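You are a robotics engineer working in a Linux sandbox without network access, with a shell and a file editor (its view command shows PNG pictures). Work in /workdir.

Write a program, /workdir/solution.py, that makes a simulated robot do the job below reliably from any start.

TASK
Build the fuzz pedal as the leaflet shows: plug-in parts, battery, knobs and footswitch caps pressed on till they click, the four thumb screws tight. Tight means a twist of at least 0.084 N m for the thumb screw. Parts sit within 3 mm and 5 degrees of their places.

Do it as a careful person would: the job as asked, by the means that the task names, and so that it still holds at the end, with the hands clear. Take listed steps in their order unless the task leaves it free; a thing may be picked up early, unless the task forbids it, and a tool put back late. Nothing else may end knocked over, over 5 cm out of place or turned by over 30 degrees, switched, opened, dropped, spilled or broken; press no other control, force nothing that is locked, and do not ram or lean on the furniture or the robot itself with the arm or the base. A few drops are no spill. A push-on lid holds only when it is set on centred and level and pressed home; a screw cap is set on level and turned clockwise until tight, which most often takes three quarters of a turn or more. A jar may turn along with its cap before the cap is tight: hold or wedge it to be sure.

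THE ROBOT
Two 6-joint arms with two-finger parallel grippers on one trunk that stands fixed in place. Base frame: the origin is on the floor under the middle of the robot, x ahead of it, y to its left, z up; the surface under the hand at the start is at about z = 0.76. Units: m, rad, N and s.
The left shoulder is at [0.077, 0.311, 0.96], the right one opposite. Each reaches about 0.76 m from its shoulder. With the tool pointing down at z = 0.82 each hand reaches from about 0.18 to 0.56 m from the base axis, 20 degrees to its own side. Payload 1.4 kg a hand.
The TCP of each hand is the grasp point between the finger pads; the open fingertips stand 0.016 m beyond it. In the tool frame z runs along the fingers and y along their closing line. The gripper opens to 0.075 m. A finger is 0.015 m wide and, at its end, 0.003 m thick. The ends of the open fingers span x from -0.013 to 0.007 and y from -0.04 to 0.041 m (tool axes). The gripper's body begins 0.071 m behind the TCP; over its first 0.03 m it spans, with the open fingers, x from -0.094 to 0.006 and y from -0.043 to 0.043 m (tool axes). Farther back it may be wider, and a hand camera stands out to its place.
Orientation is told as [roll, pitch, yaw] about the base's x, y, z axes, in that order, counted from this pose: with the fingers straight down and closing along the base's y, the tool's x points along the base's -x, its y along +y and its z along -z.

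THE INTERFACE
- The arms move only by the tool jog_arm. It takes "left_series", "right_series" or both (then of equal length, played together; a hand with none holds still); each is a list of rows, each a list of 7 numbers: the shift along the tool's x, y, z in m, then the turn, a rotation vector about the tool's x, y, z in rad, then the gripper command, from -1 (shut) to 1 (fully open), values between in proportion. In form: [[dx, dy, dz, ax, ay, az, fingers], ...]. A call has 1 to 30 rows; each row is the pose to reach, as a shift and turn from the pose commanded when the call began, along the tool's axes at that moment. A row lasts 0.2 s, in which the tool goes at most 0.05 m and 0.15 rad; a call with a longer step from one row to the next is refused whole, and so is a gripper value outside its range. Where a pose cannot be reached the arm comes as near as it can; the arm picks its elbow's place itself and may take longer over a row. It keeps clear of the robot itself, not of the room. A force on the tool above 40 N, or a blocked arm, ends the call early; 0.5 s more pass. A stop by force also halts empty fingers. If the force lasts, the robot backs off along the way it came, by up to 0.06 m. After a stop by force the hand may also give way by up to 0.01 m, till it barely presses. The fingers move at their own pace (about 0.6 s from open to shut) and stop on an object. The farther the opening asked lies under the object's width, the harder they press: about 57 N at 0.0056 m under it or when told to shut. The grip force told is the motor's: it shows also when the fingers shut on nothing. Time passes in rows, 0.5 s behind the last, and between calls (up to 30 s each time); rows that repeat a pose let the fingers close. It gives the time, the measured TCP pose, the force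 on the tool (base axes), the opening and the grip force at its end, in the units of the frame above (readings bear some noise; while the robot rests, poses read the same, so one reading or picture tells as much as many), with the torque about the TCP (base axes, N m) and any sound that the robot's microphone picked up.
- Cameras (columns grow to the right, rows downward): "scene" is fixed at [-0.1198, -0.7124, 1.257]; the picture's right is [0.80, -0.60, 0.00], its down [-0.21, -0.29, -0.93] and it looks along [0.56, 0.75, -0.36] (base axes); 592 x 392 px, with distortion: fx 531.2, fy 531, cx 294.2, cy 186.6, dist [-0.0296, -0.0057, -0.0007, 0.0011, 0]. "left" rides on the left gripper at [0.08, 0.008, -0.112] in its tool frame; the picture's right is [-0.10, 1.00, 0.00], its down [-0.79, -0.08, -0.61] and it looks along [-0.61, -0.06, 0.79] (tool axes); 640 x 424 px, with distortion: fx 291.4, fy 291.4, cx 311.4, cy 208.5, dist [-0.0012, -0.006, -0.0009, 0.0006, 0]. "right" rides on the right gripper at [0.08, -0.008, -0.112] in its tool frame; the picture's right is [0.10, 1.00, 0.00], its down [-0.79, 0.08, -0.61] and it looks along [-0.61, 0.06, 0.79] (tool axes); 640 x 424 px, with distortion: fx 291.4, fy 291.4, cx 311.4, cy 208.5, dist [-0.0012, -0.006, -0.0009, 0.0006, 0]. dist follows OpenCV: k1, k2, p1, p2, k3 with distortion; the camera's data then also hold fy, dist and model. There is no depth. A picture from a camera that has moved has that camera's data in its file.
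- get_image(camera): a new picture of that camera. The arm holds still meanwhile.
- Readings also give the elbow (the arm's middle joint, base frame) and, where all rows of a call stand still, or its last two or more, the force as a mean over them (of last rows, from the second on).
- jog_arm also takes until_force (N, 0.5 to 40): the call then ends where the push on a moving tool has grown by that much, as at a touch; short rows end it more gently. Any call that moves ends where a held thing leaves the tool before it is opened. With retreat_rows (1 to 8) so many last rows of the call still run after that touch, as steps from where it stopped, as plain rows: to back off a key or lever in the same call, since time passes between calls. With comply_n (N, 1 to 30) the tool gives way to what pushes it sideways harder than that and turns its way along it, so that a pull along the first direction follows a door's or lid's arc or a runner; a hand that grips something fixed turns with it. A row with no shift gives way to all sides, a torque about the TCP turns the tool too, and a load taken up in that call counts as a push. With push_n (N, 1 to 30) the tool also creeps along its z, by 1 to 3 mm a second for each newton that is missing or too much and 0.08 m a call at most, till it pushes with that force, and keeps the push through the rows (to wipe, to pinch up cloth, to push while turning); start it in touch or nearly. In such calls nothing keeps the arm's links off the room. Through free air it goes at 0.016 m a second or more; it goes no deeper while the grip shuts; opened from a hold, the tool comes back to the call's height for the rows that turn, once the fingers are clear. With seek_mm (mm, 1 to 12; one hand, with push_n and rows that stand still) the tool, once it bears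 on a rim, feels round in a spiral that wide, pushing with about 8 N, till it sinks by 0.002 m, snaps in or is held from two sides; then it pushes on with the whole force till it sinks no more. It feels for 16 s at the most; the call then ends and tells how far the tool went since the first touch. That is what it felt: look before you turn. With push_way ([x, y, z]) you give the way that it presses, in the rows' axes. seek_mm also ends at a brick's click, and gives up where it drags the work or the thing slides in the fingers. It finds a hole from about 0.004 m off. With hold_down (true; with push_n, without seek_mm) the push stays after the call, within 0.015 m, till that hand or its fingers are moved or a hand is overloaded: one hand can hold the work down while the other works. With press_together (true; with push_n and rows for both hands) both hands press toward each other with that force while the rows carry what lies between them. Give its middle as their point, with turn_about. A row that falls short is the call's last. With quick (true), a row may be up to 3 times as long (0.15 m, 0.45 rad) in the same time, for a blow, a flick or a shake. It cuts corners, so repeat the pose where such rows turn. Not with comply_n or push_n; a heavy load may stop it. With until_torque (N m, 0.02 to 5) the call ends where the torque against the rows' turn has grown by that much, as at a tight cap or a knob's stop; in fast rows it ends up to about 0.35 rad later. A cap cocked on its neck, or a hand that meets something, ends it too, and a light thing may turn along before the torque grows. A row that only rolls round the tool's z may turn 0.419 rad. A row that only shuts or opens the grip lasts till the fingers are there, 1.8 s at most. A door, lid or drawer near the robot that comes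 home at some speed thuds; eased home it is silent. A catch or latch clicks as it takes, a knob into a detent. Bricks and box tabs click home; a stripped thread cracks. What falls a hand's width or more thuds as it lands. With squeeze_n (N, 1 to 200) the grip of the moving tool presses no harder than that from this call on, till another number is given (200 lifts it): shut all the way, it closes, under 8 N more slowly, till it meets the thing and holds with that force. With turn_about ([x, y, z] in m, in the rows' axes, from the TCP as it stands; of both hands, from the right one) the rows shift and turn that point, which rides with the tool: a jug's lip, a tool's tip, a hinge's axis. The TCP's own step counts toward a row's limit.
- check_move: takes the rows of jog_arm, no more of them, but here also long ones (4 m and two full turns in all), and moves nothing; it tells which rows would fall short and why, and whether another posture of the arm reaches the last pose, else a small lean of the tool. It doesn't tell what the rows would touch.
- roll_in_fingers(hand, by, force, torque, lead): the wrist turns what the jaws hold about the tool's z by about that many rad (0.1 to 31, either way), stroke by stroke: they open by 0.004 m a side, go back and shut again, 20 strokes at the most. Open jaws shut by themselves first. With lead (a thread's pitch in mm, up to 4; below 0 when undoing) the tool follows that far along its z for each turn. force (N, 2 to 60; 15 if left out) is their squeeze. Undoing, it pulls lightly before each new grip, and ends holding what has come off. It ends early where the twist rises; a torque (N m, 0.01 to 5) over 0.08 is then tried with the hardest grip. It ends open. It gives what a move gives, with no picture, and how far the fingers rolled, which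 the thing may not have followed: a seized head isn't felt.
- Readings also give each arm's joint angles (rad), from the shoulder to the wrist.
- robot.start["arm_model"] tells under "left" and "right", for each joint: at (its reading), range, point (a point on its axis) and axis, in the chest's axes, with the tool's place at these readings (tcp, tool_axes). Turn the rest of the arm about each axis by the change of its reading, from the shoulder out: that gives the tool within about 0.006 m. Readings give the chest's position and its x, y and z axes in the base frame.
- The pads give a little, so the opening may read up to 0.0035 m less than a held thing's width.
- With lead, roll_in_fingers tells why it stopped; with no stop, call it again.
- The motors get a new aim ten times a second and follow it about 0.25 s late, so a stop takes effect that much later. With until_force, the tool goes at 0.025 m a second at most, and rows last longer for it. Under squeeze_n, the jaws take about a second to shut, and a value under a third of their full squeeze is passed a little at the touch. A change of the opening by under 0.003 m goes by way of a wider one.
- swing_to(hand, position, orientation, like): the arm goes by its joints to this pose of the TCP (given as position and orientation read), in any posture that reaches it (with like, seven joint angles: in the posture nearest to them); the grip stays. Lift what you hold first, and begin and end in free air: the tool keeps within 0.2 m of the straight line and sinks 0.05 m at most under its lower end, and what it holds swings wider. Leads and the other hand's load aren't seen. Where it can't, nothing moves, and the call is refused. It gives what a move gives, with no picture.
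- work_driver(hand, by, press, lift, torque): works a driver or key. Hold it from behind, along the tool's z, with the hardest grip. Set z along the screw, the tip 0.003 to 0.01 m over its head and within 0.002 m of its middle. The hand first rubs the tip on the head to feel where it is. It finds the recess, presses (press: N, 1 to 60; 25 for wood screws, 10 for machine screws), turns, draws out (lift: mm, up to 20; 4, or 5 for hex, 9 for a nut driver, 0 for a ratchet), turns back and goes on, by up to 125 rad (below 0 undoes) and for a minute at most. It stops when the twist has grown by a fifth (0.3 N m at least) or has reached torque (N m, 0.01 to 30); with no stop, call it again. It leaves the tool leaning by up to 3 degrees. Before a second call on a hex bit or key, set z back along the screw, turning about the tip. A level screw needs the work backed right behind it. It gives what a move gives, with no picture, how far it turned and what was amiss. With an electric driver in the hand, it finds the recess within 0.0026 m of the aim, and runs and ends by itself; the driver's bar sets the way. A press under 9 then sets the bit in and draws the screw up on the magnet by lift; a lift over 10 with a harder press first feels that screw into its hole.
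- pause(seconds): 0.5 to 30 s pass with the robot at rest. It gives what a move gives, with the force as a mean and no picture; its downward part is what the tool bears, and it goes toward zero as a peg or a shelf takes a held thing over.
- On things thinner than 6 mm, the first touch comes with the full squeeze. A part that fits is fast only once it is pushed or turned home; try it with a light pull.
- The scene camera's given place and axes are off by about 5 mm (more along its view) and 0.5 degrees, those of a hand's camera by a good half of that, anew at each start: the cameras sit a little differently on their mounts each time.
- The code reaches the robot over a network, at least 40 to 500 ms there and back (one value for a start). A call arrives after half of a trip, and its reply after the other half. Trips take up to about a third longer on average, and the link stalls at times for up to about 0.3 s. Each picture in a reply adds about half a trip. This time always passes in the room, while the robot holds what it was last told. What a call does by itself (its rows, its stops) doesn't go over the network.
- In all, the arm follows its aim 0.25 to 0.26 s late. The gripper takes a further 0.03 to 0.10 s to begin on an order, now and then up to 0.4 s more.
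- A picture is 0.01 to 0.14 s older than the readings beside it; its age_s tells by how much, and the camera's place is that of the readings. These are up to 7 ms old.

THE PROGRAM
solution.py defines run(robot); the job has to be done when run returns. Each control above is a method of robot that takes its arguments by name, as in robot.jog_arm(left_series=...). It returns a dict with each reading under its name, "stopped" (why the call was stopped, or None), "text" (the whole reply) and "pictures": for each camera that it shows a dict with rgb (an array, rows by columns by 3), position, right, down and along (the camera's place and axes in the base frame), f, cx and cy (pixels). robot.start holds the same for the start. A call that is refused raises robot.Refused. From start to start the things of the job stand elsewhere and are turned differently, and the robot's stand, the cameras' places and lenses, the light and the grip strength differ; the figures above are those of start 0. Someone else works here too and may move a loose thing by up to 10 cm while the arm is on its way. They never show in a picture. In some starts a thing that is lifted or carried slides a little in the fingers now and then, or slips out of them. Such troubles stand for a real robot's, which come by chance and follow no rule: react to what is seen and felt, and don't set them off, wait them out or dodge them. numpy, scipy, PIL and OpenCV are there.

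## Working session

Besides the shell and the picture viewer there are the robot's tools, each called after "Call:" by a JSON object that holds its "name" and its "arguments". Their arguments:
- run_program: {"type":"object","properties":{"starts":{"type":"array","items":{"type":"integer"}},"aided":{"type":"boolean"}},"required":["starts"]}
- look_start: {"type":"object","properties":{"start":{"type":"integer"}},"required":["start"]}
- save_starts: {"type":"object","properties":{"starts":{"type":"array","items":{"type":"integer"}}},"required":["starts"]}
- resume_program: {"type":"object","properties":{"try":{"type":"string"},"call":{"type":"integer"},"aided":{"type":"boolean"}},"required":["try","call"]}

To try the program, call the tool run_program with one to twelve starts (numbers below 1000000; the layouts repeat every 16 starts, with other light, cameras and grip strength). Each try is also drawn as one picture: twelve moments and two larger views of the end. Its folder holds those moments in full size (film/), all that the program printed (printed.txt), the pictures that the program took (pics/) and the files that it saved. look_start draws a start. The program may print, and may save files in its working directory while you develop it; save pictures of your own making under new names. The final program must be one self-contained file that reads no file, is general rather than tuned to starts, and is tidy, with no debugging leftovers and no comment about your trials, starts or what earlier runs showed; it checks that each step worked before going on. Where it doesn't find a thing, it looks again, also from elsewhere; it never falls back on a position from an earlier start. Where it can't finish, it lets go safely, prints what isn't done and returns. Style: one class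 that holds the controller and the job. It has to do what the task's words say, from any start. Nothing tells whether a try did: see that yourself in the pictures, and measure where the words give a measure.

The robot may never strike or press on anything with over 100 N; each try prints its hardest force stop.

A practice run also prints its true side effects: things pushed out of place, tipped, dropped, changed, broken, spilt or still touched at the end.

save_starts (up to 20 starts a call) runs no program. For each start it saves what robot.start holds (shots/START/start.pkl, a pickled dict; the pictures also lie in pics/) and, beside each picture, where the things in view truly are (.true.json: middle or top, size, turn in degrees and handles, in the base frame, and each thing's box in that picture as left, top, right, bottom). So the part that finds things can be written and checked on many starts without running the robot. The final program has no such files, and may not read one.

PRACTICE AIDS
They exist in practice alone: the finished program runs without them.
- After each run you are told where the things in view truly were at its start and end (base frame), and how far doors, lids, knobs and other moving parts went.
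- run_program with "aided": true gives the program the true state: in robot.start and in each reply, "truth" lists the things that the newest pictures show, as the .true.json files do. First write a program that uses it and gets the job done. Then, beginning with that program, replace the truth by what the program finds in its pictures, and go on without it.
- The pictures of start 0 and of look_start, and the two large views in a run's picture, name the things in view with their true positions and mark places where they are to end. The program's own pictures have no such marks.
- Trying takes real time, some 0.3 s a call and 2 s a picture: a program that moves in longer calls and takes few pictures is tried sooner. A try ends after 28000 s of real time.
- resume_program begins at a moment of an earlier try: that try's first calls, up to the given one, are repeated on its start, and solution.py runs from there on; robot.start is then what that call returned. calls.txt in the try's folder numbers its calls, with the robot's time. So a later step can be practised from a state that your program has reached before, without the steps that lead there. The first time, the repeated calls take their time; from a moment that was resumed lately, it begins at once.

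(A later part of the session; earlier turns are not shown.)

View /workdir/v/a14.png

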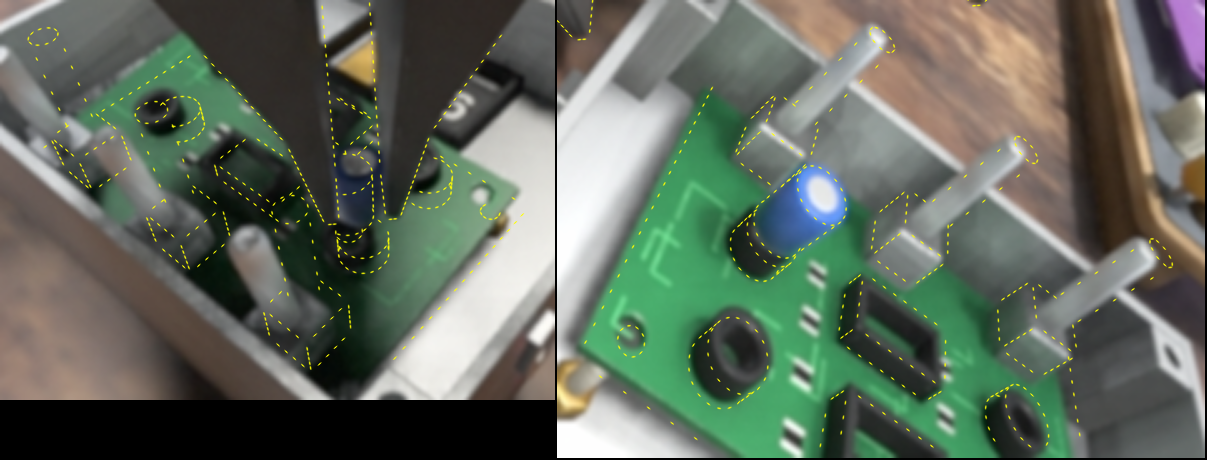

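```bash
cd /workdir/dev; cat ../runs/013_start1/printed.txt | cut -c1-170 | head -24; python3 - <<'E'
from runner import *
a=read_calls('/workdir/runs/013_start1'); c=read_calls('/workdir/runs/014_start1')
for i in (41,42,43): print(i+56,a[i][0],a[i][2].get('left_position'),a[i][2].get('clock'))
print(c[0][2].get('left_position'),c[0][2].get('clock'),list(c[0][2]))
p=unpack(a[42][2])['pictures']['left']['rgb']; q=unpack(c[0][2])['pictures']['left']['rgb']
tile([p[::-1,::-1,::-1],q[::-1,::-1,::-1]],2,'/workdir/v/a15.png')
E
```

```text
plan True contact [22.33  0.    8.5 ] lean 37.53612601994023
gripped 0.0109 True board s0.65 n472 sur3.3
in hand board s0.63 n453 sur1.7 [-0.65  0.09 -0.17  0.04 -1.17  2.98]
  look enclosure s0.57 n278 sur5.6 board s0.63 n453 sur1.3 [-0.87 -1.71 18.62] [-0.4  0.4 -0.4]
  settle True 6 [ 0.03  0.17 13.46] [ 0.   0.  -0.1]
  look enclosure s0.60 n271 sur4.5 board s0.63 n452 sur0.8 [ 0.59  0.65 13.35] [ 0.3  0.  -0.4]
  settle False 7 [-0.79  0.56 10.83] [-0.  -0.1  0.4]
  lower 6 [-1.07 -0.02  6.17] [0.  0.1 0.1] [-1.5  1.5  1. ] 
  lower 2 [-0.96  0.01  2.15] [ 0.2  0.2 -0.1] [-0.7  0.1  2.2] 
  lower -2 [-0.78 -0.32  1.89] [ 0.1  0.1 -0.2] [-2.   0.6  2.9] 
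  lower -5 [-0.77 -0.47  1.79] [ 0.1  0.1 -0.2] [-2.2 -0.8  5.1] 
  press 5 [-1.34 -0.31  1.39] [ 0.1  0.3 -0.2] [ 0.5 -1.8  3.5]  0.16]
  press 10 [-2.16  0.28  0.56] [ 0.   0.4 -0.1] [-0.4  0.8  6.8] , 0.15]
  check board s0.71 n451 sur1.8 [-0.37  0.03  1.86] [-0.3 -0.1 -0.2]
  check board s0.65 n388 sur3.9 [ 0.12 -0.1   1.41] [-0.1  0.2 -0.3]
CK 98 board
True [471.88 217.1  786.7 ] yaw -6.8 tilt 2.7 [26, 25, 19, 18, 10]
plan True contact [ 0.    0.   13.15] lean 4.856254937662293
gripped 0.0094 True capacitor s0.67 n39 sur1.6
in hand capacitor s0.43 n20 sur1.0 [ 0.22  0.    0.32  0.58  0.98 -0.07]
  look board s0.62 n371 sur3.6 capacitor s0.33 n18 sur1.2 [-0.5  -3.63 17.7 ] [-0.1 -0.2 -0.3]
  settle False 7 [-0.29 -0.26 10.88] [ 0.1 -0.3 -0.7]
  look board s0.60 n333 sur4.4 capacitor s0.28 n19 sur1.1 [ 0.85 -2.16 11.42] [-0.  -0.3 -0.7]
  settle False 7 [ 0.07 -0.51  7.27] [ 0.1 -0.1 -0.1]
97 jog_arm [0.3232, -0.0589, 0.8406] 222.5
98 get_image None None
99 jog_arm [0.4621, 0.1794, 0.8168] 237.2
[0.3234, -0.0588, 0.8403] 221.8 ['stopped', 'text', 'clock', 'left_position', 'left_orientation', 'left_ft_force', 'left_ft_torque', 'left_width', 'left_gripper_force', 'left_joint angles', 'left_elbow', 'right_position', 'right_orientation', 'right_ft_force', 'right_ft_torque', 'right_width', 'right_gripper_force', 'right_joint angles', 'right_elbow', 'chest position', 'chest axes', 'taken', 'pictures', 'arm_model']
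```

View /workdir/v/a15.png

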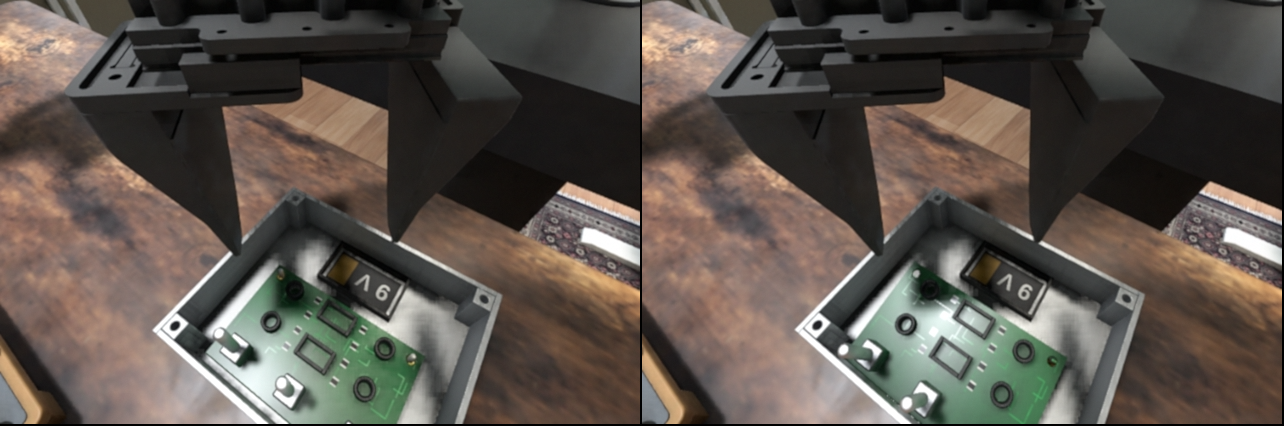

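```bash
cd /workdir; ls shots | head -30 | tr '\n' ' '; f=$(ls shots/1/pics/*left*.true.json | head -1); python3 -c "
import json;d=json.load(open('$f'));d=d if isinstance(d,list) else d.get('things',d);print(len(d));print(d[0]);print(d[3])"; cat dev/truth.py; grep -n "KIT" dev/t9.py | head -3; python3 - <<'E'
import sys; sys.path.insert(0,'/workdir/dev')
from runner import *
a=read_calls('/workdir/runs/014_start1'); print(a[35][2]['text'])
E
```

```text
0 1 10 11 12 13 14 15 2 3 4 5 6 7 8 9 16
{'name': 'circuit board', 'centre': [0.618, 0.178, 0.817], 'size': [0.104, 0.066, 0.042], 'yaw': -90.0, 'tilt': 0, 'foot_top_z': [0.796, 0.838]}
{'name': 'transistor', 'centre': [0.52, 0.167, 0.793], 'size': [0.01, 0.01, 0.014], 'yaw': 82.0, 'tilt': 0, 'foot_top_z': [0.786, 0.8], 'box': [142, 282, 150, 291]}
import json,glob,numpy as np
NAME={'circuit board':'board','pedal face panel':'panel','amplifier chip':'chip','pedal battery':'battery','thumb screw':'screw','pedal knob':'knob','footswitch cap':'cap'}
def truth(S):
    out=[]
    for f in glob.glob(f'/workdir/shots/{S}/pics/*.true.json'):
        for t in json.load(open(f))['things']:
            t['name']=NAME.get(t['name'],t['name'])
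            if not any(u['name']==t['name'] and u['centre']==t['centre'] for u in out): out.append(t)
    for t in out:
        if S==10 and t['centre'][:2]==[0.504,0.15]: t.update(centre=[0.507,0.115,0.791],tilt=90)
        if S==13 and t['name']=='chip': t.update(centre=[0.549,0.111,0.791])
    return out
3:KIT={'left':['battery','relay','capacitor','capacitor','chip','transistor','transistor'],'right':['cap','cap','knob','knob','knob','screw','screw','screw','screw']}
17:    for n in KIT[side]:
clock: 312.2
left_position: [0.3626, -0.0045, 0.8022]
left_orientation: [-0.012, -0.169, -2.281]
left_ft_force: [-0.1, 0.9, 7.4]
left_mean force: [-0.06, 0.69, 7.02]
left_ft_torque: [0.07, 0.0, 0.0]
left_width: 0.0093
left_gripper_force: 50.5
left_joint angles: [0.824, 0.763, 0.0, 1.471, 0.901, 1.4, -1.457]
left_elbow: [0.1976, 0.1543, 1.1499]
right_position: [0.298, -0.3985, 0.9606]
right_orientation: [0.019, -0.01, -0.01]
right_ft_force: [0.3, -0.4, -0.7]
right_mean force: [0.2, -0.22, 0.37]
right_ft_torque: [0.01, 0.02, 0.02]
right_width: 0.075
right_gripper_force: 0.0
right_joint angles: [-0.349, 0.099, 0.0, 1.796, 1.243, 1.55, -0.339]
right_elbow: [0.106, -0.3162, 1.2251]
left joints allow a turn about the tool's z of: [0.524, -3.665]
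chest position: [-0.0001, -0.0002, 0.9601]
chest axes: [[1.0, 0.0, 0.0001], [0.0, 1.0, 0.0], [-0.0001, 0.0, 1.0]]
```

```bash
cd /workdir/dev; python3 - <<'E'
from ed import *
cut('g_handle','    def inspect(self','    def grip(self','''    def inspect(self, hand, thing):
        """Looks at a small loose thing from close by and works out afresh how it rests; tells whether it is there."""
        point = apply(thing.pose, thing.shape.middle)
        views = self.tour(hand, self.viewpoints(hand, thing, 3))
        fits = self.candidates(thing, views, point[:2], (0.012, 0.012))
        if not fits or fits[0].merit < LEAST_MERIT:
            return False
        self.put(thing, self.table, fits[0].pose, fits[0].doubt + doubt(5, 0.3, 0, 20))
        self.take_in(views[-1], thing, fits[0])
        return True

    def tour(self, hand, tools, *things):
        """Takes a picture from each of these poses of the tool."""
        views = []
        for tool in tools:
            self.travel(hand, tool, WIDEST)
            self.look(hand, *things)
            views.append(self.views[-1])
        return views

''')
sub('g_handle','''        thing.seen = self.look(hand, thing)
''','''        if not self.look(hand, thing) and thing.name in DECKS:
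            raise Setback(f"the {thing.name} is not where it was")
''')
cut('g_handle','    def hold_over(self',None,'''    def let_go(self, hand, base):
        """Opens the fingers a little and lifts them clear; the thing now rides on the base."""
        thing = hand.held
        self.relax(hand)
        self.attach(thing, base)
        self.loosen(thing, doubt(0.7, 1, 2, 2))
        hand.held = None
        self.relax(hand, min(hand.width + 7 * MM, WIDEST))
        self.glide(hand, shifted(hand.pose, UP * 0.02), pace=0.005)

    def lift(self, hand, height=0.03):
        self.glide(hand, shifted(hand.pose, UP * height), pace=0.005, learning=0)
        self.check_hold(hand)

    def check_hold(self, hand):
        """Looks how the thing sits in the fingers now."""
        self.loosen(hand.held, doubt(0.2, 0.6, 1, 0.5))
        self.look(hand, hand.held)

    def set_down(self, hand, place):
        """Leaves the held thing at this place on the table."""
        thing = hand.held
        self.travel(hand, shifted(place, UP * 8 * MM) @ inverse(thing.local))
        self.check_hold(hand)
        self.glide(hand, shifted(place, -UP * 2 * MM) @ inverse(thing.local), pace=0.002, learning=0)
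        self.let_go(hand, self.table)

    # ------------------------------------------------------------ fitting

    @staticmethod
    def miss(seat, thing):
        return step_between(seat.base.pose @ seat.place, thing.pose)

    @staticmethod
    def hold_over(hand, seat, rise, offset=(0, 0)):
        """The tool's pose that has the held thing that high over its seat."""
        return shifted(seat.base.pose @ seat.place, (*offset, rise)) @ inverse(hand.held.local)

    def line_up(self, hand, seat, rise, offset=(0, 0)):
        """Brings the held thing to that height over its seat, as exactly as the arm can."""
        goal = self.hold_over(hand, seat, rise, offset)
        tolerance = np.r_[0.35 * MM, 0.35 * MM, 0.7 * MM, 1.2 * DEG, 1.2 * DEG, seat.play * DEG]
        if np.linalg.norm(step_between(hand.pose, goal)[:3]) > 2.5 * MM:
            self.glide(hand, goal, pace=0.004)
        self.settle(hand, goal, tolerance, hand.held.local[:3, 3])

    def aim(self, hand, seat):
        """Looks at the held thing and at what it goes into."""
        self.check_hold(hand)
        if not self.measure(self.views[-1], seat.base) and id(seat.base) not in self.views[-1].fits:
            raise Setback(f"the {seat.base.name} is not where it was")

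    def enter(self, hand, seat):
        """Lowers the held thing into its seat; where it meets the rim instead, it tries again close by."""
        thing = hand.held
        self.travel(hand, self.hold_over(hand, seat, seat.depth + 12 * MM))
        self.aim(hand, seat)
        self.line_up(hand, seat, seat.depth + 4 * MM)
        for offset in PECKS:
            self.aim(hand, seat)
            self.line_up(hand, seat, seat.depth + 1.8 * MM, offset)
            self.glide(hand, self.hold_over(hand, seat, seat.depth - 4 * MM, offset), pace=0.001, learning=0)
            if self.miss(seat, thing)[2] > seat.depth - 2 * MM:
                self.push(hand, thing.pose[:3, 3], -np.outer([2, 4, 4, 4], UP))
                self.relax(hand)
            if self.miss(seat, thing)[2] < seat.depth - 2 * MM:
                return
            self.glide(hand, shifted(hand.pose, UP * 4 * MM), pace=0.002, learning=0)
        raise Setback(f"the {thing.name} does not go in")

    def press(self, hand, point, most):
        """Presses down on the point, harder and harder, till it clicks."""
        for force in np.arange(6, most + 1, 4):
            if "click" in self.push(hand, point, -np.outer([force - 3, force - 1, force, force], UP))["text"]:
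                return True
        return False
''')
sub('d_belief','''        return all([self.measure(view, thing) for thing in things])''','''        return all([self.measure(view, thing) for thing in things])''')
open('/workdir/src/c_const.py','a').write('''LEAST_MERIT = 8.0
BENCH = (0.33, -0.045)
# Where, about the place that it aims at, a part is tried until it goes in.
PECKS = [(0, 0)] * 2 + [radius * MM * about_z(index * 2.4)[:2, 0] for index, radius in enumerate(np.linspace(0.7, 2.2, 10))]
''')
open('/workdir/src/h_job.py','w').write('''
    # ------------------------------------------------------------ the job

    def survey(self, hand, plate, tray, names):
        """Finds the plate and the tray on the hand's side, and the parts on that tray."""
        side = np.sign(hand.arm.base[1])
        for x, y in ((0.45, 0.2), (0.43, 0.12), (0.43, 0.28)):
            overview, = self.tour(hand, [frame((x, y * side, 0.955), TOOL_DOWN)])
            if self.find_outline(plate, overview, (x + 0.13, y * side), (0.1, 0.1), np.arange(0, 360, 7.5) * DEG):
                break
        else:
            raise Setback(f"the {plate.name} is not to be seen")
        middle = plate.pose[:3, 3] - (0.05, 0, 0.013)
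        for x, y, bearing, distance in TRAY_VIEWS:
            self.tour(hand, [self.viewpoint(hand, middle + (x, y, 0), bearing * DEG, distance)])
        if not any(self.find_outline(tray, view, middle[:2], (0.05, 0.05), np.arange(-12, 13, 3) * DEG) for view in self.views):
            raise Setback(f"the {tray.name} is not to be seen")
        for name in names:
            thing = self.add(name)
            for fit in self.candidates(thing, self.views, tray.pose[:2, 3], (0.115, 0.105))[:1]:
                self.put(thing, self.table, fit.pose, fit.doubt + doubt(1, 1, 0, 0))

    def find_enclosure(self, hand, near):
        """Finds the enclosure anew, somewhere about this point of the table."""
        box = self.enclosure
        for bearing in (0, 30, -30):
            view, = self.tour(hand, [self.viewpoint(hand, np.array([*near, TABLE_HEIGHT + 0.01]), bearing * DEG, 0.22)])
            if self.find_outline(box, view, near, (0.1, 0.08), np.arange(-16, 17, 4) * DEG):
                self.tour(hand, self.viewpoints(hand, box, 1), box)
                return
        raise Setback("the enclosure is not to be seen")

    def fetch_enclosure(self, hand):
        """Slides the enclosure to where both hands can work in it from straight above."""
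        box = self.enclosure
        goal = frame((*BENCH, self.table.pose[2, 3]))
        self.grip(hand, box, self.plan(hand, box, [goal]))
        for place in (frame((BENCH[0] + 0.05, *box.pose[1:3, 3])), goal):
            self.glide(hand, place @ inverse(box.local), pace=0.008, learning=0)
        self.glide(hand, shifted(goal, (goal - box.pose)[:3, 3] * (0.8, 0.8, 0)) @ inverse(box.local), pace=0.005, learning=0)
        self.let_go(hand, self.table)
        self.put(box, self.table, frame((*box.pose[:2, 3], goal[2, 3]), about_z(yaw_of(box.pose))), doubt(3, 0.3, 0.05, 3))
        self.tour(hand, self.viewpoints(hand, box, 2), box)

    def take(self, hand, thing, seat):
        """Picks the thing up so that it can go into the seat; it is set down and gripped anew where one grip will not do."""
        for attempt in range(4):
            if thing.name not in DECKS and not self.inspect(hand, thing):
                raise Setback(f"the {thing.name} is not where it was")
            grip = self.plan(hand, thing, [seat.base.pose @ place for place in seat.places])
            self.grip(hand, thing, grip)
            self.lift(hand)
            if grip.direct:
                seat.place = seat.places[grip.choice]
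                return
            self.set_down(hand, grip.place)
            self.tour(hand, self.viewpoints(hand, thing, 2) * (thing.name in DECKS), thing)
        raise Setback(f"the {thing.name} does not come to lie well")

    def install(self, hand, seat):
        thing = seat.thing = next(each for each in self.things if each.name == seat.name and each.parent is not seat.base)
        self.take(hand, thing, seat)
        self.enter(hand, seat)
        self.glide(hand, self.hold_over(hand, seat, -2 * MM), pace=0.002, learning=0)
        if seat.force:
            self.press(hand, thing.pose[:3, 3], seat.force)
        self.let_go(hand, seat.base)
        self.tour(hand, self.viewpoints(hand, thing, 2), thing)

    def seats(self, name, base, spots, yaws, depth, force, play):
        return [Record(name=name, base=base, depth=depth * MM, force=force, play=play, thing=None, place=None,
                       places=[frame(np.array(spot) * MM, about_z(yaw * DEG)) for yaw in yaws]) for spot in spots]

    def prepare(self):
        self.enclosure, self.board, self.panel = box, board, panel = [self.add(name) for name in ("enclosure", "board", "panel")]
        around = range(0, 360, 15)
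        self.inner = (self.seats("board", box, [(19, 0, 12.2)], [0], 7.5, 0, 0.4)
                      + self.seats("capacitor", board, [(0.7, -31, 0), (0.7, 31, 0)], around, 5.4, 30, 6)
                      + self.seats("chip", board, [(-22.3, 0, 0)], [0, 180], 5.4, 30, 1.2)
                      + self.seats("relay", board, [(0.7, 0, 0)], [0, 180], 5.4, 30, 1.2)
                      + self.seats("transistor", board, [(-22.3, -31, 0), (-22.3, 31, 0)], around, 5.4, 30, 6)
                      + self.seats("battery", box, [(-36.5, 0, 5)], [0], 5, 30, 0.8))
        self.survey(self.left, board, self.add("parts tray"), ["battery", "relay", "capacitor", "capacitor", "chip", "transistor", "transistor"])
        self.find_enclosure(self.left, (0.56, -0.02))
        self.fetch_enclosure(self.left)
''')
open('/workdir/src/c_const.py','a').write('''# Looks at a tray: the point aimed at, from its middle, the bearing and the distance.
TRAY_VIEWS = ((-0.03, 0, 0, 0.22), (-0.05, 0.045, -30, 0.17), (0.04, 0.045, -25, 0.17), (0.05, 0, 0, 0.18),
              (0.04, -0.045, 35, 0.17), (-0.05, -0.045, 40, 0.17), (-0.06, 0, 0, 0.17))
''')
E
cat > tr.py <<'E'
"""tracing wrappers (dev only)"""
from runner import *
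import re
P=PedalBuilder
def N(b): return getattr(b.robot,'n',0)
def say(b,*a): print(f'{N(b):4d}',*a,flush=True)
def v3(x): return '['+' '.join(f'{c:.1f}' for c in x)+']'
def mi(b,seat,t):
    if getattr(seat,'place',None) is None or t is None or t.pose is None: return ''
    e=b.miss(seat,t); return v3(e[:3]*1000)+v3(e[3:]/DEG)
def fs(v,t):
    f=v.fits.get(id(t)); return f'{t.name} s{f.support:.2f} n{f.count} u{getattr(f,"surprise",0):.1f}' if f else t.name+' unseen'
def snap(b,tag,things,scale=2.5,pad=40):
    if isinstance(b.robot,Logged):
        try: cv2.imwrite(f'p{N(b):04d}{tag}.jpg',overlay(b,b.views[-1],things,scale=scale,box='auto',pad=pad))
        except Exception as e: print('snap',e)
def wrapm(name,after=None,before=None):
    f=getattr(P,name,None)
    if f is None: return
    def g(b,*a,**k):
        n=N(b)
        if before: before(b,*a,**k)
        r=f(b,*a,**k)
        if after: after(b,r,n,*a,**k)
        return r
    setattr(P,name,g)
S=Record(seat=None,detail=False,fits=None)
def a_cand(b,r,n,t,views,mid,half): S.fits=r; say(b,'cand',t.name,' | '.join(f'{f.merit:.0f} s{f.support:.2f} c{f.tinted:.2f} {v3(f.pose[:3,3]*1000)} t{tilt_of(f.pose)/DEG:.0f}' for f in r[:1]),[round(f.merit) for f in r[1:4]])
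wrapm('candidates',a_cand)
def a_plan(b,g,n,h,t,*a,**k):
    T=t.pose@g.tool; P2=g.place@g.tool; say(b,'plan',t.name,'direct' if g.direct else 'REST '+ps(g.place),'contact',v3(g.contact*1000),'w',round(g.width*1000,1),'lean',round(np.arccos(-T[2,2])/DEG),round(np.arccos(-P2[2,2])/DEG))
wrapm('plan',a_plan)
def a_grip(b,r,n,h,t,g): say(b,'gripped',round(h.width*1000,1),'pre:',fs(b.views[-1],t),'calls',N(b)-n)
wrapm('grip',a_grip)
def a_lift(b,r,n,h,*a): say(b,'lifted',round(h.width*1000,1),fs(b.views[-1],h.held),v3(h.held.local[:3,3]*1000)); snap(b,'lift',[h.held],3)
wrapm('lift',a_lift)
def a_aim(b,r,n,h,seat): v=b.views[-1]; say(b,' aim',fs(v,seat.base),fs(v,h.held),mi(b,seat,h.held)); snap(b,'aim',[h.held,seat.base],2)
wrapm('aim',a_aim)
wrapm('line_up',lambda b,r,n,h,seat,rise,*a:say(b,' lined',N(b)-n,mi(b,seat,h.held)))
def b_enter(b,h,seat): S.seat=seat; S.detail=True
wrapm('enter',lambda b,r,n,h,seat:say(b,'ENTERED',seat.name),b_enter)
def sound(r): return ' '.join(l for l in r['text'].split('\n') if not re.match(r'(clock|(left|right)[_ ]|chest|truth)',l))[:300]
def a_glide(b,r,n,h,*a,**k):
    if S.detail and h.held is not None and k.get('learning')==0 and a[0][2,3]<h.pose[2,3]+0.002: say(b,'  down',mi(b,S.seat,h.held),v3(h.force))
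wrapm('glide',a_glide)
wrapm('push',lambda b,r,n,h,p,f:say(b,'  push',round(np.linalg.norm(f[-1])),mi(b,S.seat,h.held) if h.held else v3(h.pose[:3,3]*1000),v3(h.force)))
def a_jog(b,r,n,h,*a,**k):
    if sound(r) or r['stopped']: say(b,'  !!',r['stopped'],sound(r))
wrapm('jog',a_jog)
def b_let(b,*a): S.detail=False
wrapm('let_go',None,b_let)
def a_tour(b,r,n,h,tools,*ts):
    for t in ts:
        if r: say(b,'tour',' ; '.join(fs(v,t) for v in r),mi(b,S.seat,t) if S.seat is not None and S.seat.thing is t else ps(t.pose)); snap(b,'tour',[t],3)
wrapm('tour',a_tour)
E
cat > x6.py <<'E'
from tr import *
def go(b,seats,h):
    for i,s in enumerate(seats):
        if s.thing is not None: continue
        say(b,'=====',s.name,i,f'cpu {time.process_time():.0f}')
        b.install(h,s); checkpoint(b,s.name)
def run(robot):
    b=PedalBuilder(Logged(robot))
    try:
        b.prepare(); checkpoint(b,'prepared'); go(b,b.inner,b.left)
    except Setback as e: say(b,'SETBACK',e); checkpoint(b,'setback')
E
sed -i 's/from x5/from x6/' ../solution.py; python3 -c "import x6"
```

```text
(no output)
```

Call:
{"name": "run_program", "arguments": {"starts": [1,2]}}

```text
start 1: the program ran to its end; ended at 532 s after 251 calls; force stops 0; side effects: none; picture: runs/015_start1/film.png
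truly, at the start (base frame, m): circuit board middle [0.618, 0.178, 0.817], turned -90.0 degrees; pedal face panel middle [0.606, -0.218, 0.805], turned -90.0 degrees; transistor middle [0.476, 0.261, 0.793], turned -51.0 degrees; transistor middle [0.52, 0.167, 0.793], turned 82.0 degrees; capacitor middle [0.581, 0.097, 0.795], turned -20.0 degrees; capacitor middle [0.468, 0.217, 0.795], turned 33.0 degrees; amplifier chip middle [0.489, 0.178, 0.792], turned -90.0 degrees; relay middle [0.627, 0.099, 0.794], turned 63.0 degrees; pedal battery middle [0.538, 0.218, 0.795], turned -86.0 degrees; thumb screw middle [0.475, -0.133, 0.795], turned -81.0 degrees; thumb screw middle [0.465, -0.177, 0.795], turned -8.0 degrees; thumb screw middle [0.477, -0.242, 0.796], turned 180.0 degrees; thumb screw middle [0.477, -0.29, 0.796], turned 180.0 degrees; pedal knob middle [0.516, -0.146, 0.794], turned -90.0 degrees; pedal knob middle [0.516, -0.218, 0.794], turned -40.0 degrees; pedal knob middle [0.516, -0.29, 0.794], turned 10.0 degrees
truly, at the end (base frame, m): circuit board middle [0.46, -0.089, 0.788], turned -77.0 degrees; pedal face panel middle [0.606, -0.218, 0.805], turned -90.0 degrees; transistor middle [0.476, 0.261, 0.793], turned -51.0 degrees; transistor middle [0.52, 0.167, 0.793], turned 82.0 degrees; capacitor middle [0.445, -0.06, 0.79], turned 134.0 degrees; capacitor middle [0.484, -0.103, 0.766], turned 91.0 degrees; amplifier chip middle [0.489, 0.178, 0.792], turned -90.0 degrees; relay middle [0.627, 0.099, 0.794], turned 63.0 degrees; pedal battery middle [0.538, 0.218, 0.795], turned -86.0 degrees; thumb screw middle [0.475, -0.133, 0.795], turned -81.0 degrees; thumb screw middle [0.465, -0.177, 0.795], turned -8.0 degrees; thumb screw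 middle [0.477, -0.242, 0.796], turned 180.0 degrees; thumb screw middle [0.477, -0.29, 0.796], turned 180.0 degrees; pedal knob middle [0.516, -0.146, 0.794], turned -90.0 degrees; pedal knob middle [0.516, -0.218, 0.794], turned -40.0 degrees; pedal knob middle [0.516, -0.29, 0.794], turned 10.0 degrees
s0.46 n20 u1.9 [-0.4 -1.2 9.3][1.2 -0.3 0.2]
 151  lined 4 [0.6 -0.1 6.6][-0.2 0.2 -0.8]
 152   down [0.2 -0.1 4.2][-0.0 -0.2 0.0] [-2.7 3.0 2.7]
 153   push 4 [-0.6 -0.1 3.8][-0.1 0.0 -0.0] [0.1 0.2 3.4]
 155   down [0.1 -0.1 9.3][0.3 0.0 0.0] [0.2 -0.7 -2.1]
 156  aim board s0.56 n447 u1.5 capacitor s0.41 n15 u1.3 [-1.0 -0.2 4.7][2.7 -0.3 0.0]
 158  lined 2 [-0.9 0.9 7.8][0.2 0.2 -1.4]
 159   down [-0.8 1.8 -0.0][0.2 0.0 0.2] [-0.4 1.2 0.9]
 159 ENTERED capacitor
 160   down [-0.3 1.2 -0.3][0.3 0.1 0.1] [-3.2 3.4 1.2]
 161   push 6 [-1.2 1.4 -1.3][0.4 0.3 0.1] [1.6 -2.2 6.1]
 162   push 10 [-1.7 1.9 -2.2][0.4 0.4 0.1] [0.0 1.0 9.2]
 163   push 14 [-2.3 2.7 -3.2][0.7 0.6 0.1] [-1.9 2.1 12.9]
 164   push 18 [-3.1 3.5 -4.0][0.9 0.8 0.1] [-1.7 1.8 16.3]
 165   push 22 [-3.6 4.1 -5.1][0.9 0.9 0.1] [-1.0 0.8 21.0]
 166   push 26 [-5.0 6.0 -6.6][1.3 1.1 0.1] [0.2 -0.3 24.7]
 167   push 30 [-7.0 9.1 -11.4][2.1 1.7 0.1] [-0.6 0.9 26.8]
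 176 tour capacitor s0.46 n30 u8.1 ; capacitor s0.75 n39 u3.5 [-2.7 1.7 -2.4][1.2 -1.4 0.1]
CK 176 capacitor
 176 ===== capacitor 2 cpu 64
 183 cand capacitor 39 s0.72 c0.73 [585.8 103.9 784.1] t1 [39, 27, 11]
 183 plan capacitor direct contact [0.0 0.0 13.4] w 10.6 lean 29 31
 196 gripped 9.4 pre: capacitor s0.59 n41 u1.7 calls 13
 198 lifted 9.4 capacitor s0.44 n25 u2.6 [7.7 0.7 21.2]
 200  aim board s0.66 n420 u3.5 capacitor s0.56 n26 u1.1 [-0.1 0.4 17.3][0.0 0.1 0.2]
 201  lined 1 [0.3 0.0 9.3][0.0 -0.0 -0.1]
 202  aim board s0.63 n405 u2.7 capacitor s0.51 n28 u2.4 [0.5 0.3 8.7][1.0 1.2 0.1]
 209  lined 7 [-1.0 1.1 6.9][-0.2 0.8 5.1]
 210   down [-0.7 0.7 2.7][0.5 0.1 0.0] [-1.7 -0.4 5.1]
 210 ENTERED capacitor
 211   down [-0.6 0.6 1.9][0.3 0.0 0.0] [-1.2 0.7 6.1]
 212   push 6 [-1.2 1.2 1.5][0.5 0.1 -0.1] [-0.1 0.3 6.9]
 213   push 10 [-2.0 1.6 0.9][0.6 0.3 -0.2] [1.2 -1.3 7.0]
 214   !! None heard: snap
 214   push 14 [-2.9 2.5 -1.1][0.8 0.6 -0.2] [1.5 -1.7 8.6]
 215   push 18 [-3.1 2.6 -1.4][0.8 0.6 -0.2] [1.2 -1.6 10.0]
 216   push 22 [-3.1 2.6 -1.4][0.8 0.6 -0.2] [0.1 -0.9 9.8]
 217   push 26 [-3.1 2.6 -1.4][0.8 0.6 -0.2] [1.7 -0.5 9.2]
 218   push 30 [-3.1 2.6 -1.4][0.8 0.6 -0.2] [1.0 -0.6 9.3]
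 226 tour capacitor s0.29 n39 u1.6 ; capacitor s0.64 n38 u10.3 [32.3 -41.0 72.3][0.0 -14.1 3.2]
CK 226 capacitor
 226 ===== chip 3 cpu 68
 233 cand chip 11 s0.66 c0.74 [491.9 184.6 786.8] t1 [11, 10, 8]
 233 plan chip direct contact [-0.0 -0.7 10.4] w 10.7 lean 7 8
 251 SETBACK the fingers did not close on the chip
CK 251 setback

start 2: the program ran to its end; ended at 365 s after 169 calls; force stops 0; side effects: none; picture: runs/015_start2/film.png
truly, at the start (base frame, m): circuit board middle [0.618, 0.178, 0.817], turned -90.0 degrees; pedal face panel middle [0.606, -0.218, 0.805], turned -90.0 degrees; transistor middle [0.489, 0.246, 0.794], turned -90.0 degrees; transistor middle [0.489, 0.144, 0.794], turned -90.0 degrees; capacitor middle [0.555, 0.09, 0.795], turned 70.0 degrees; capacitor middle [0.609, 0.106, 0.795], turned -58.0 degrees; amplifier chip middle [0.645, 0.264, 0.791], turned -127.0 degrees; relay middle [0.538, 0.13, 0.795], turned -90.0 degrees; pedal battery middle [0.536, 0.232, 0.795], turned -40.0 degrees; thumb screw middle [0.477, -0.146, 0.796], turned -180.0 degrees; thumb screw middle [0.477, -0.194, 0.796], turned -180.0 degrees; thumb screw middle [0.477, -0.242, 0.796], turned -180.0 degrees; thumb screw middle [0.477, -0.29, 0.796], turned -180.0 degrees; pedal knob middle [0.516, -0.146, 0.794], turned -90.0 degrees; pedal knob middle [0.516, -0.218, 0.794], turned -40.0 degrees; pedal knob middle [0.516, -0.29, 0.794], turned 10.0 degrees
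truly, at the end (base frame, m): circuit board middle [0.34, -0.064, 0.801], turned -79.0 degrees; pedal face panel middle [0.606, -0.218, 0.805], turned -90.0 degrees; transistor middle [0.489, 0.246, 0.794], turned -90.0 degrees; transistor middle [0.489, 0.144, 0.794], turned -90.0 degrees; capacitor middle [0.349, -0.095, 0.794], turned 55.0 degrees; capacitor middle [0.609, 0.106, 0.795], turned -58.0 degrees; amplifier chip middle [0.645, 0.264, 0.791], turned -127.0 degrees; relay middle [0.538, 0.13, 0.795], turned -90.0 degrees; pedal battery middle [0.536, 0.232, 0.795], turned -40.0 degrees; thumb screw middle [0.477, -0.146, 0.796], turned -180.0 degrees; thumb screw middle [0.477, -0.194, 0.796], turned -180.0 degrees; thumb screw middle [0.477, -0.242, 0.796], turned -180.0 degrees; thumb screw middle [0.477, -0.29, 0.796], turned -180.0 degrees; pedal knob middle [0.516, -0.146, 0.794], turned -90.0 degrees; pedal knob middle [0.516, -0.218, 0.794], turned -40.0 degrees; pedal knob middle [0.516, -0.29, 0.794], turned 10.0 degrees
n283 u6.6 ; enclosure s0.62 n367 u4.6 [331.82 -43.74 761.76] yaw 1.7 tilt 0.1
CK 44 prepared
  44 ===== board 0 cpu 48
  44 plan board direct contact [22.3 0.0 8.5] w 11.4 lean 38 37
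  51 gripped 10.8 pre: board s0.60 n494 u4.2 calls 7
  53 lifted 10.8 board s0.60 n459 u0.7 [25.8 -0.1 4.3]
  55  aim enclosure s0.65 n275 u1.5 board s0.61 n458 u0.5 [-4.2 3.1 15.3][1.1 0.5 -0.2]
  60  lined 5 [-0.3 0.3 11.9][-0.0 0.1 0.3]
  61  aim enclosure s0.62 n266 u1.0 board s0.59 n459 u0.4 [-0.0 0.2 12.3][-0.1 0.1 0.2]
  69  lined 8 [-0.6 -0.0 9.4][-0.3 0.1 0.0]
  70 ENTERED board
  71   down [0.0 0.2 0.3][-0.1 0.0 0.2] [-1.3 1.2 2.9]
  80 tour board s0.65 n458 u1.2 ; board s0.61 n392 u2.4 [-0.2 0.7 0.1][0.3 -1.0 0.2]
CK 80 board
  80 ===== capacitor 1 cpu 53
  87 cand capacitor 33 s0.68 c0.65 [569.6 85.7 783.5] t3 [32, 25, 12]
  87 plan capacitor direct contact [0.0 0.0 12.6] w 10.6 lean 25 23
 101 gripped 9.4 pre: capacitor s0.55 n41 u2.1 calls 14
 103 lifted 9.4 capacitor s0.50 n20 u9.2 [4.5 1.0 20.4]
 105  aim board s0.58 n458 u2.9 capacitor s0.33 n25 u2.2 [-1.3 -0.1 15.5][-0.0 -0.5 -0.4]
 108  lined 3 [0.0 0.0 9.3][-0.4 0.1 1.5]
 109  aim board s0.56 n436 u2.9 capacitor s0.39 n28 u2.3 [0.8 0.8 8.6][0.1 2.2 1.4]
 116  lined 7 [-0.2 0.8 6.6][0.7 0.3 4.9]
 117   down [0.5 0.5 4.4][0.1 -0.3 0.2] [0.3 -3.1 -0.1]
 118   push 4 [-0.1 1.2 4.0][0.3 -0.2 -0.0] [-0.1 0.4 3.1]
 120   down [-0.3 1.5 8.8][0.2 -0.2 -0.0] [0.2 -0.9 -2.5]
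 121  aim board s0.55 n430 u1.3 capacitor s0.44 n24 u1.5 [0.1 1.4 4.7][2.5 0.8 -1.0]
 128  lined 7 [0.1 -0.2 7.2][1.7 1.0 0.0]
 129   down [0.4 0.2 2.6][-0.1 -0.1 0.1] [1.1 -2.7 -0.1]
 129 ENTERED capacitor
 130   down [0.6 -0.0 0.8][-0.1 -0.1 0.1] [-1.4 1.5 3.4]
 131   push 6 [-0.4 1.0 0.1][0.2 0.1 -0.2] [0.3 -0.2 4.8]
 132   push 10 [-1.6 2.4 -2.4][0.5 0.4 -0.2] [-0.2 0.4 7.8]
 133   !! None heard: snap
 133   push 14 [-2.5 3.8 -5.3][1.0 0.6 -0.2] [0.4 -0.6 10.5]
 134   push 18 [-2.9 4.4 -5.9][1.1 0.7 -0.3] [1.1 -2.0 15.8]
 135   push 22 [-2.9 4.5 -6.0][1.1 0.7 -0.3] [1.5 -1.7 15.9]
 136   push 26 [-2.9 4.5 -6.0][1.1 0.7 -0.3] [0.8 -1.4 14.7]
 137   push 30 [-2.9 4.5 -6.1][1.1 0.7 -0.3] [1.2 -0.9 14.8]
 145 tour capacitor s0.29 n44 u7.8 ; capacitor s0.32 n29 u2.9 [16.1 -11.7 34.9][-4.9 -6.0 0.5]
CK 145 capacitor
 145 ===== capacitor 2 cpu 60
 151 cand capacitor 14 s0.59 c0.63 [619.0 98.1 782.2] t0 [11, 9, 9]
 151 plan capacitor direct contact [0.0 0.0 12.4] w 10.6 lean 38 36
 169 SETBACK the fingers did not close on the capacitor
CK 169 setback
```

```bash
cd /workdir/dev; python3 - <<'E'
from tr import *
a=read_calls('/workdir/runs/015_start1')
for i in range(211,224):
    n,kw,r=a[i]
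    if n=='jog_arm': print(i,r['clock'],r['left_position'],r['left_width'],r['left_gripper_force'],r['left_ft_force'],r['stopped'],len(kw['left_series']),np.round(np.array(kw['left_series'][-1])*1000,1),sound(r))
    else: print(i,n)
print(list(a[214][2]))
E
sed -n 1,200p ../runs/015_start1/printed.txt | cut -c1-150 | head -75
```

```text
211 447.4 [0.3437, -0.0124, 0.7951] 0.0094 51.1 [-1.2, 0.7, 6.1] None 5 [    2.8     0.4     2.8    -1.9     0.7    -7.9 -1000. ] 
212 449.0 [0.3429, -0.0121, 0.7949] 0.0094 51.7 [-0.1, 0.3, 6.9] None 4 [   22.5    12.2    -4.4   -41.9    81.6    39.1 -1000. ] 
213 450.6 [0.3415, -0.0122, 0.7941] 0.0094 51.0 [1.2, -1.3, 7.0] None 4 [   20.9    10.7     3.3   -29.6    66.8    25.8 -1000. ] 
214 451.7 [0.3407, -0.0113, 0.7921] 0.0094 50.9 [1.5, -1.7, 8.6] None 4 [   21.     10.3     3.5   -28.3    68.1    23.  -1000. ] heard: snap
215 452.7 [0.3408, -0.011, 0.7919] 0.0094 50.9 [1.2, -1.6, 10.0] None 4 [   21.3    10.5     4.7   -31.2    69.6    22.8 -1000. ] 
216 453.7 [0.3408, -0.011, 0.7919] 0.0094 50.6 [0.1, -0.9, 9.8] None 4 [   19.7     9.8     4.    -28.9    65.4    20.1 -1000. ] 
217 454.6 [0.3408, -0.011, 0.7919] 0.0094 51.2 [1.7, -0.5, 9.2] None 4 [   19.1     9.5     4.    -29.1    65.2    18.8 -1000. ] 
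218 455.6 [0.3408, -0.011, 0.7919] 0.0094 51.4 [1.0, -0.6, 9.3] None 4 [   18.8     9.3     4.    -29.2    65.4    17.8 -1000. ] 
219 457.6 [0.3794, -0.0478, 0.8644] 0.0094 51.1 [0.1, 0.9, -2.6] None 6 [ -137.3   -54.5   -75.3   218.3  -483.   -158.9 -1000. ] 
220 459.3 [0.405, -0.0732, 0.961] 0.0164 0.1 [2.4, -1.1, 0.1] None 5 [ -77.9  -30.8  -31.8  121.4 -270.7  -90.2 -562.7] 
221 461.9 [0.3961, -0.0686, 1.0908] 0.0164 0.1 [1.8, -0.4, -1.1] None 9 [-112.2  -44.2  -53.   144.5 -304.4 -107.5 -562.7] 
222 468.4 [0.4226, -0.0722, 0.9648] 0.0751 0.1 [0.9, -0.6, 1.4] None 27 [ 117.6   70.5   28.1 -544.2  738.2 -896.  1000. ] 
223 get_image
['stopped', 'text', 'clock', 'left_position', 'left_orientation', 'left_ft_force', 'left_ft_torque', 'left_width', 'left_gripper_force', 'left_joint angles', 'left_elbow', 'left hand out of reach, approached as far as the arm can', 'right_position', 'right_orientation', 'right_ft_force', 'right_ft_torque', 'right_width', 'right_gripper_force', 'right_joint angles', 'right_elbow', "left joints allow a turn about the tool's z of", 'chest position', 'chest axes', 'heard', 'pictures']
  16 cand battery 92 s0.69 c0.61 [539.0 224.9 786.3] t1 [91, 90, 89]
  16 cand relay 35 s0.61 c0.61 [629.6 106.7 785.5] t2 [35, 34, 34]
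  16 cand capacitor 42 s0.76 c0.60 [468.8 223.9 787.0] t1 [42, 29, 28]
  16 cand capacitor 28 s0.52 c0.68 [583.0 104.6 786.1] t1 [27, 25, 25]
  16 cand chip 46 s0.63 c0.77 [490.2 184.8 787.4] t1 [46, 46, 45]
  16 cand transistor 35 s0.60 c0.68 [476.1 268.6 786.6] t2 [35, 20, 15]
  16 cand transistor 15 s0.49 c0.36 [521.0 174.2 785.3] t1 [13, 5, 4]
  20 tour enclosure s0.71 n346 u3.6 [568.13 -12.71 758.29] yaw 0.6 tilt 0.1
  20 plan enclosure direct contact [-25.1 71.0 30.0] w 3.0 lean 22 23
  26 gripped 2.6 pre: enclosure s0.73 n457 u2.0 calls 6
  38 tour enclosure s0.71 n331 u2.8 ; enclosure s0.59 n366 u5.9 [336.56 -42.99 763.19] yaw 3.5 tilt 0.1
CK 38 prepared
  38 ===== board 0 cpu 49
  38 plan board direct contact [22.3 0.0 8.5] w 11.4 lean 38 38
  49 gripped 10.8 pre: board s0.64 n495 u2.7 calls 11
  51 lifted 10.8 board s0.64 n459 u0.7 [24.8 -0.1 4.4]
  53  aim enclosure s0.60 n284 u1.3 board s0.62 n457 u0.5 [-3.8 2.9 17.2][0.3 0.6 0.2]
  61  lined 8 [-0.2 0.4 10.5][0.1 -0.1 0.2]
  62  aim enclosure s0.65 n259 u3.2 board s0.61 n455 u0.4 [0.1 0.4 10.8][0.0 -0.2 -0.0]
  63  lined 1 [0.2 -0.1 9.2][-0.1 -0.2 0.2]
  64   down [0.2 -0.5 7.9][-0.1 -0.1 -0.2] [-0.8 0.4 3.2]
  65   push 4 [-1.8 1.0 5.8][0.1 0.3 -0.1] [0.7 0.1 0.6]
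  68  aim enclosure s0.66 n256 u3.1 board s0.62 n455 u0.2 [-1.6 0.9 7.4][0.0 0.2 -0.2]
  72  lined 4 [-0.2 0.1 9.0][-0.1 -0.1 0.3]
  73   down [0.1 -0.8 8.0][-0.2 -0.1 0.2] [-0.9 0.9 3.2]
  74   push 4 [-1.4 1.0 7.2][0.2 0.2 0.2] [0.4 -0.8 1.8]
  76   down [-2.2 2.2 10.6][0.3 0.4 0.6] [0.4 -0.7 -2.5]
  77  aim enclosure s0.68 n266 u2.7 board s0.64 n454 u0.3 [-2.0 2.1 10.6][0.3 0.4 0.4]
  83  lined 6 [0.8 -0.1 9.4][0.1 -0.1 -0.3]
  84   down [-0.0 0.5 2.4][0.3 0.2 -0.2] [0.1 -1.2 0.3]
  84 ENTERED board
  85   down [0.4 -0.2 0.2][0.2 0.2 -0.1] [-0.8 -0.4 2.9]
  94 tour board s0.71 n445 u1.0 ; board s0.64 n390 u3.0 [0.0 -0.7 -0.1][0.1 -0.1 -0.3]
CK 94 board
  94 ===== capacitor 1 cpu 54
 101 cand capacitor 31 s0.64 c0.70 [472.4 223.3 783.8] t0 [29, 23, 9]
 101 plan capacitor direct contact [0.0 0.0 11.8] w 10.6 lean 0 0
 113 gripped 9.4 pre: capacitor s0.97 n39 u1.9 calls 12
 115 lifted 9.4 capacitor s0.85 n18 u1.3 [3.2 -0.4 19.3]
 118  aim board s0.61 n455 u2.2 capacitor s0.51 n20 u2.1 [1.0 -0.9 19.1][1.0 -1.0 -0.0]
 126  lined 8 [0.4 -0.8 10.4][0.4 -0.9 5.3]
 127  aim board s0.59 n446 u1.4 capacitor s0.53 n18 u1.1 [1.3 -0.5 10.6][0.1 -0.6 5.4]
 130  lined 3 [-0.1 -0.2 7.1][-0.1 0.1 0.6]
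 131   down [0.2 -0.4 4.4][-0.1 0.1 0.2] [-1.0 1.0 1.7]
 132   push 4 [-0.6 -0.6 3.7][-0.2 0.3 0.2] [0.2 -0.3 2.3]
 134   down [-0.7 -0.4 7.9][-0.1 0.3 0.1] [-0.1 1.4 -1.0]
 135  aim board s0.59 n454 u0.9 capacitor s0.49 n20 u1.5 [-0.5 -1.6 8.7][1.0 1.2 -0.2]
 142  lined 7 [-0.5 0.6 8.4][1.9 1.4 -0.5]
 143   down [0.2 -1.4 5.1][-0.2 0.2 0.1] [3.3 -3.7 0.4]
 144   push 4 [-0.3 -1.4 4.7][-0.2 0.3 0.1] [-1.7 2.0 1.7]
 146   down [-0.4 -1.2 9.0][-0.1 0.4 0.1] [1.0 -1.5 -1.7]
 147  aim board s0.59 n451 u2.2 capacitor s0.46 n20 u1.9 [-0.4 -1.2 9.3][1.2 -0.3 0.2]
 151  lined 4 [0.6 -0.1 6.6][-0.2 0.2 -0.8]
 152   down [0.2 -0.1 4.2][-0.0 -0.2 0.0] [-2.7 3.0 2.7]
 153   push 4 [-0.6 -0.1 3.8][-0.1 0.0 -0.0] [0.1 0.2 3.4]
 155   down [0.1 -0.1 9.3][0.3 0.0 0.0] [0.2 -0.7 -2.1]
 156  aim board s0.56 n447 u1.5 capacitor s0.41 n15 u1.3 [-1.0 -0.2 4.7][2.7 -0.3 0.0]
 158  lined 2 [-0.9 0.9 7.8][0.2 0.2 -1.4]
 159   down [-0.8 1.8 -0.0][0.2 0.0 0.2] [-0.4 1.2 0.9]
 159 ENTERED capacitor
 160   down [-0.3 1.2 -0.3][0.3 0.1 0.1] [-3.2 3.4 1.2]
 161   push 6 [-1.2 1.4 -1.3][0.4 0.3 0.1] [1.6 -2.2 6.1]
 162   push 10 [-1.7 1.9 -2.2][0.4 0.4 0.1] [0.0 1.0 9.2]
 163   push 14 [-2.3 2.7 -3.2][0.7 0.6 0.1] [-1.9 2.1 12.9]
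 164   push 18 [-3.1 3.5 -4.0][0.9 0.8 0.1] [-1.7 1.8 16.3]
 165   push 22 [-3.6 4.1 -5.1][0.9 0.9 0.1] [-1.0 0.8 21.0]
 166   push 26 [-5.0 6.0 -6.6][1.3 1.1 0.1] [0.2 -0.3 24.7]
 167   push 30 [-7.0 9.1 -11.4][2.1 1.7 0.1] [-0.6 0.9 26.8]
 176 tour capacitor s0.46 n30 u8.1 ; capacitor s0.75 n39 u3.5 [-2.7 1.7 -2.4][1.2 -1.4 0.1]
CK 176 capacitor
 176 ===== capacitor 2 cpu 64
 183 cand capacitor 39 s0.72 c0.73 [585.8 103.9 784.1] t1 [39, 27, 11]
 183 plan capacitor direct contact [0.0 0.0 13.4] w 10.6 lean 29 31
 196 gripped 9.4 pre: capacitor s0.59 n41 u1.7 calls 13
 198 lifted 9.4 capacitor s0.44 n25 u2.6 [7.7 0.7 21.2]
```

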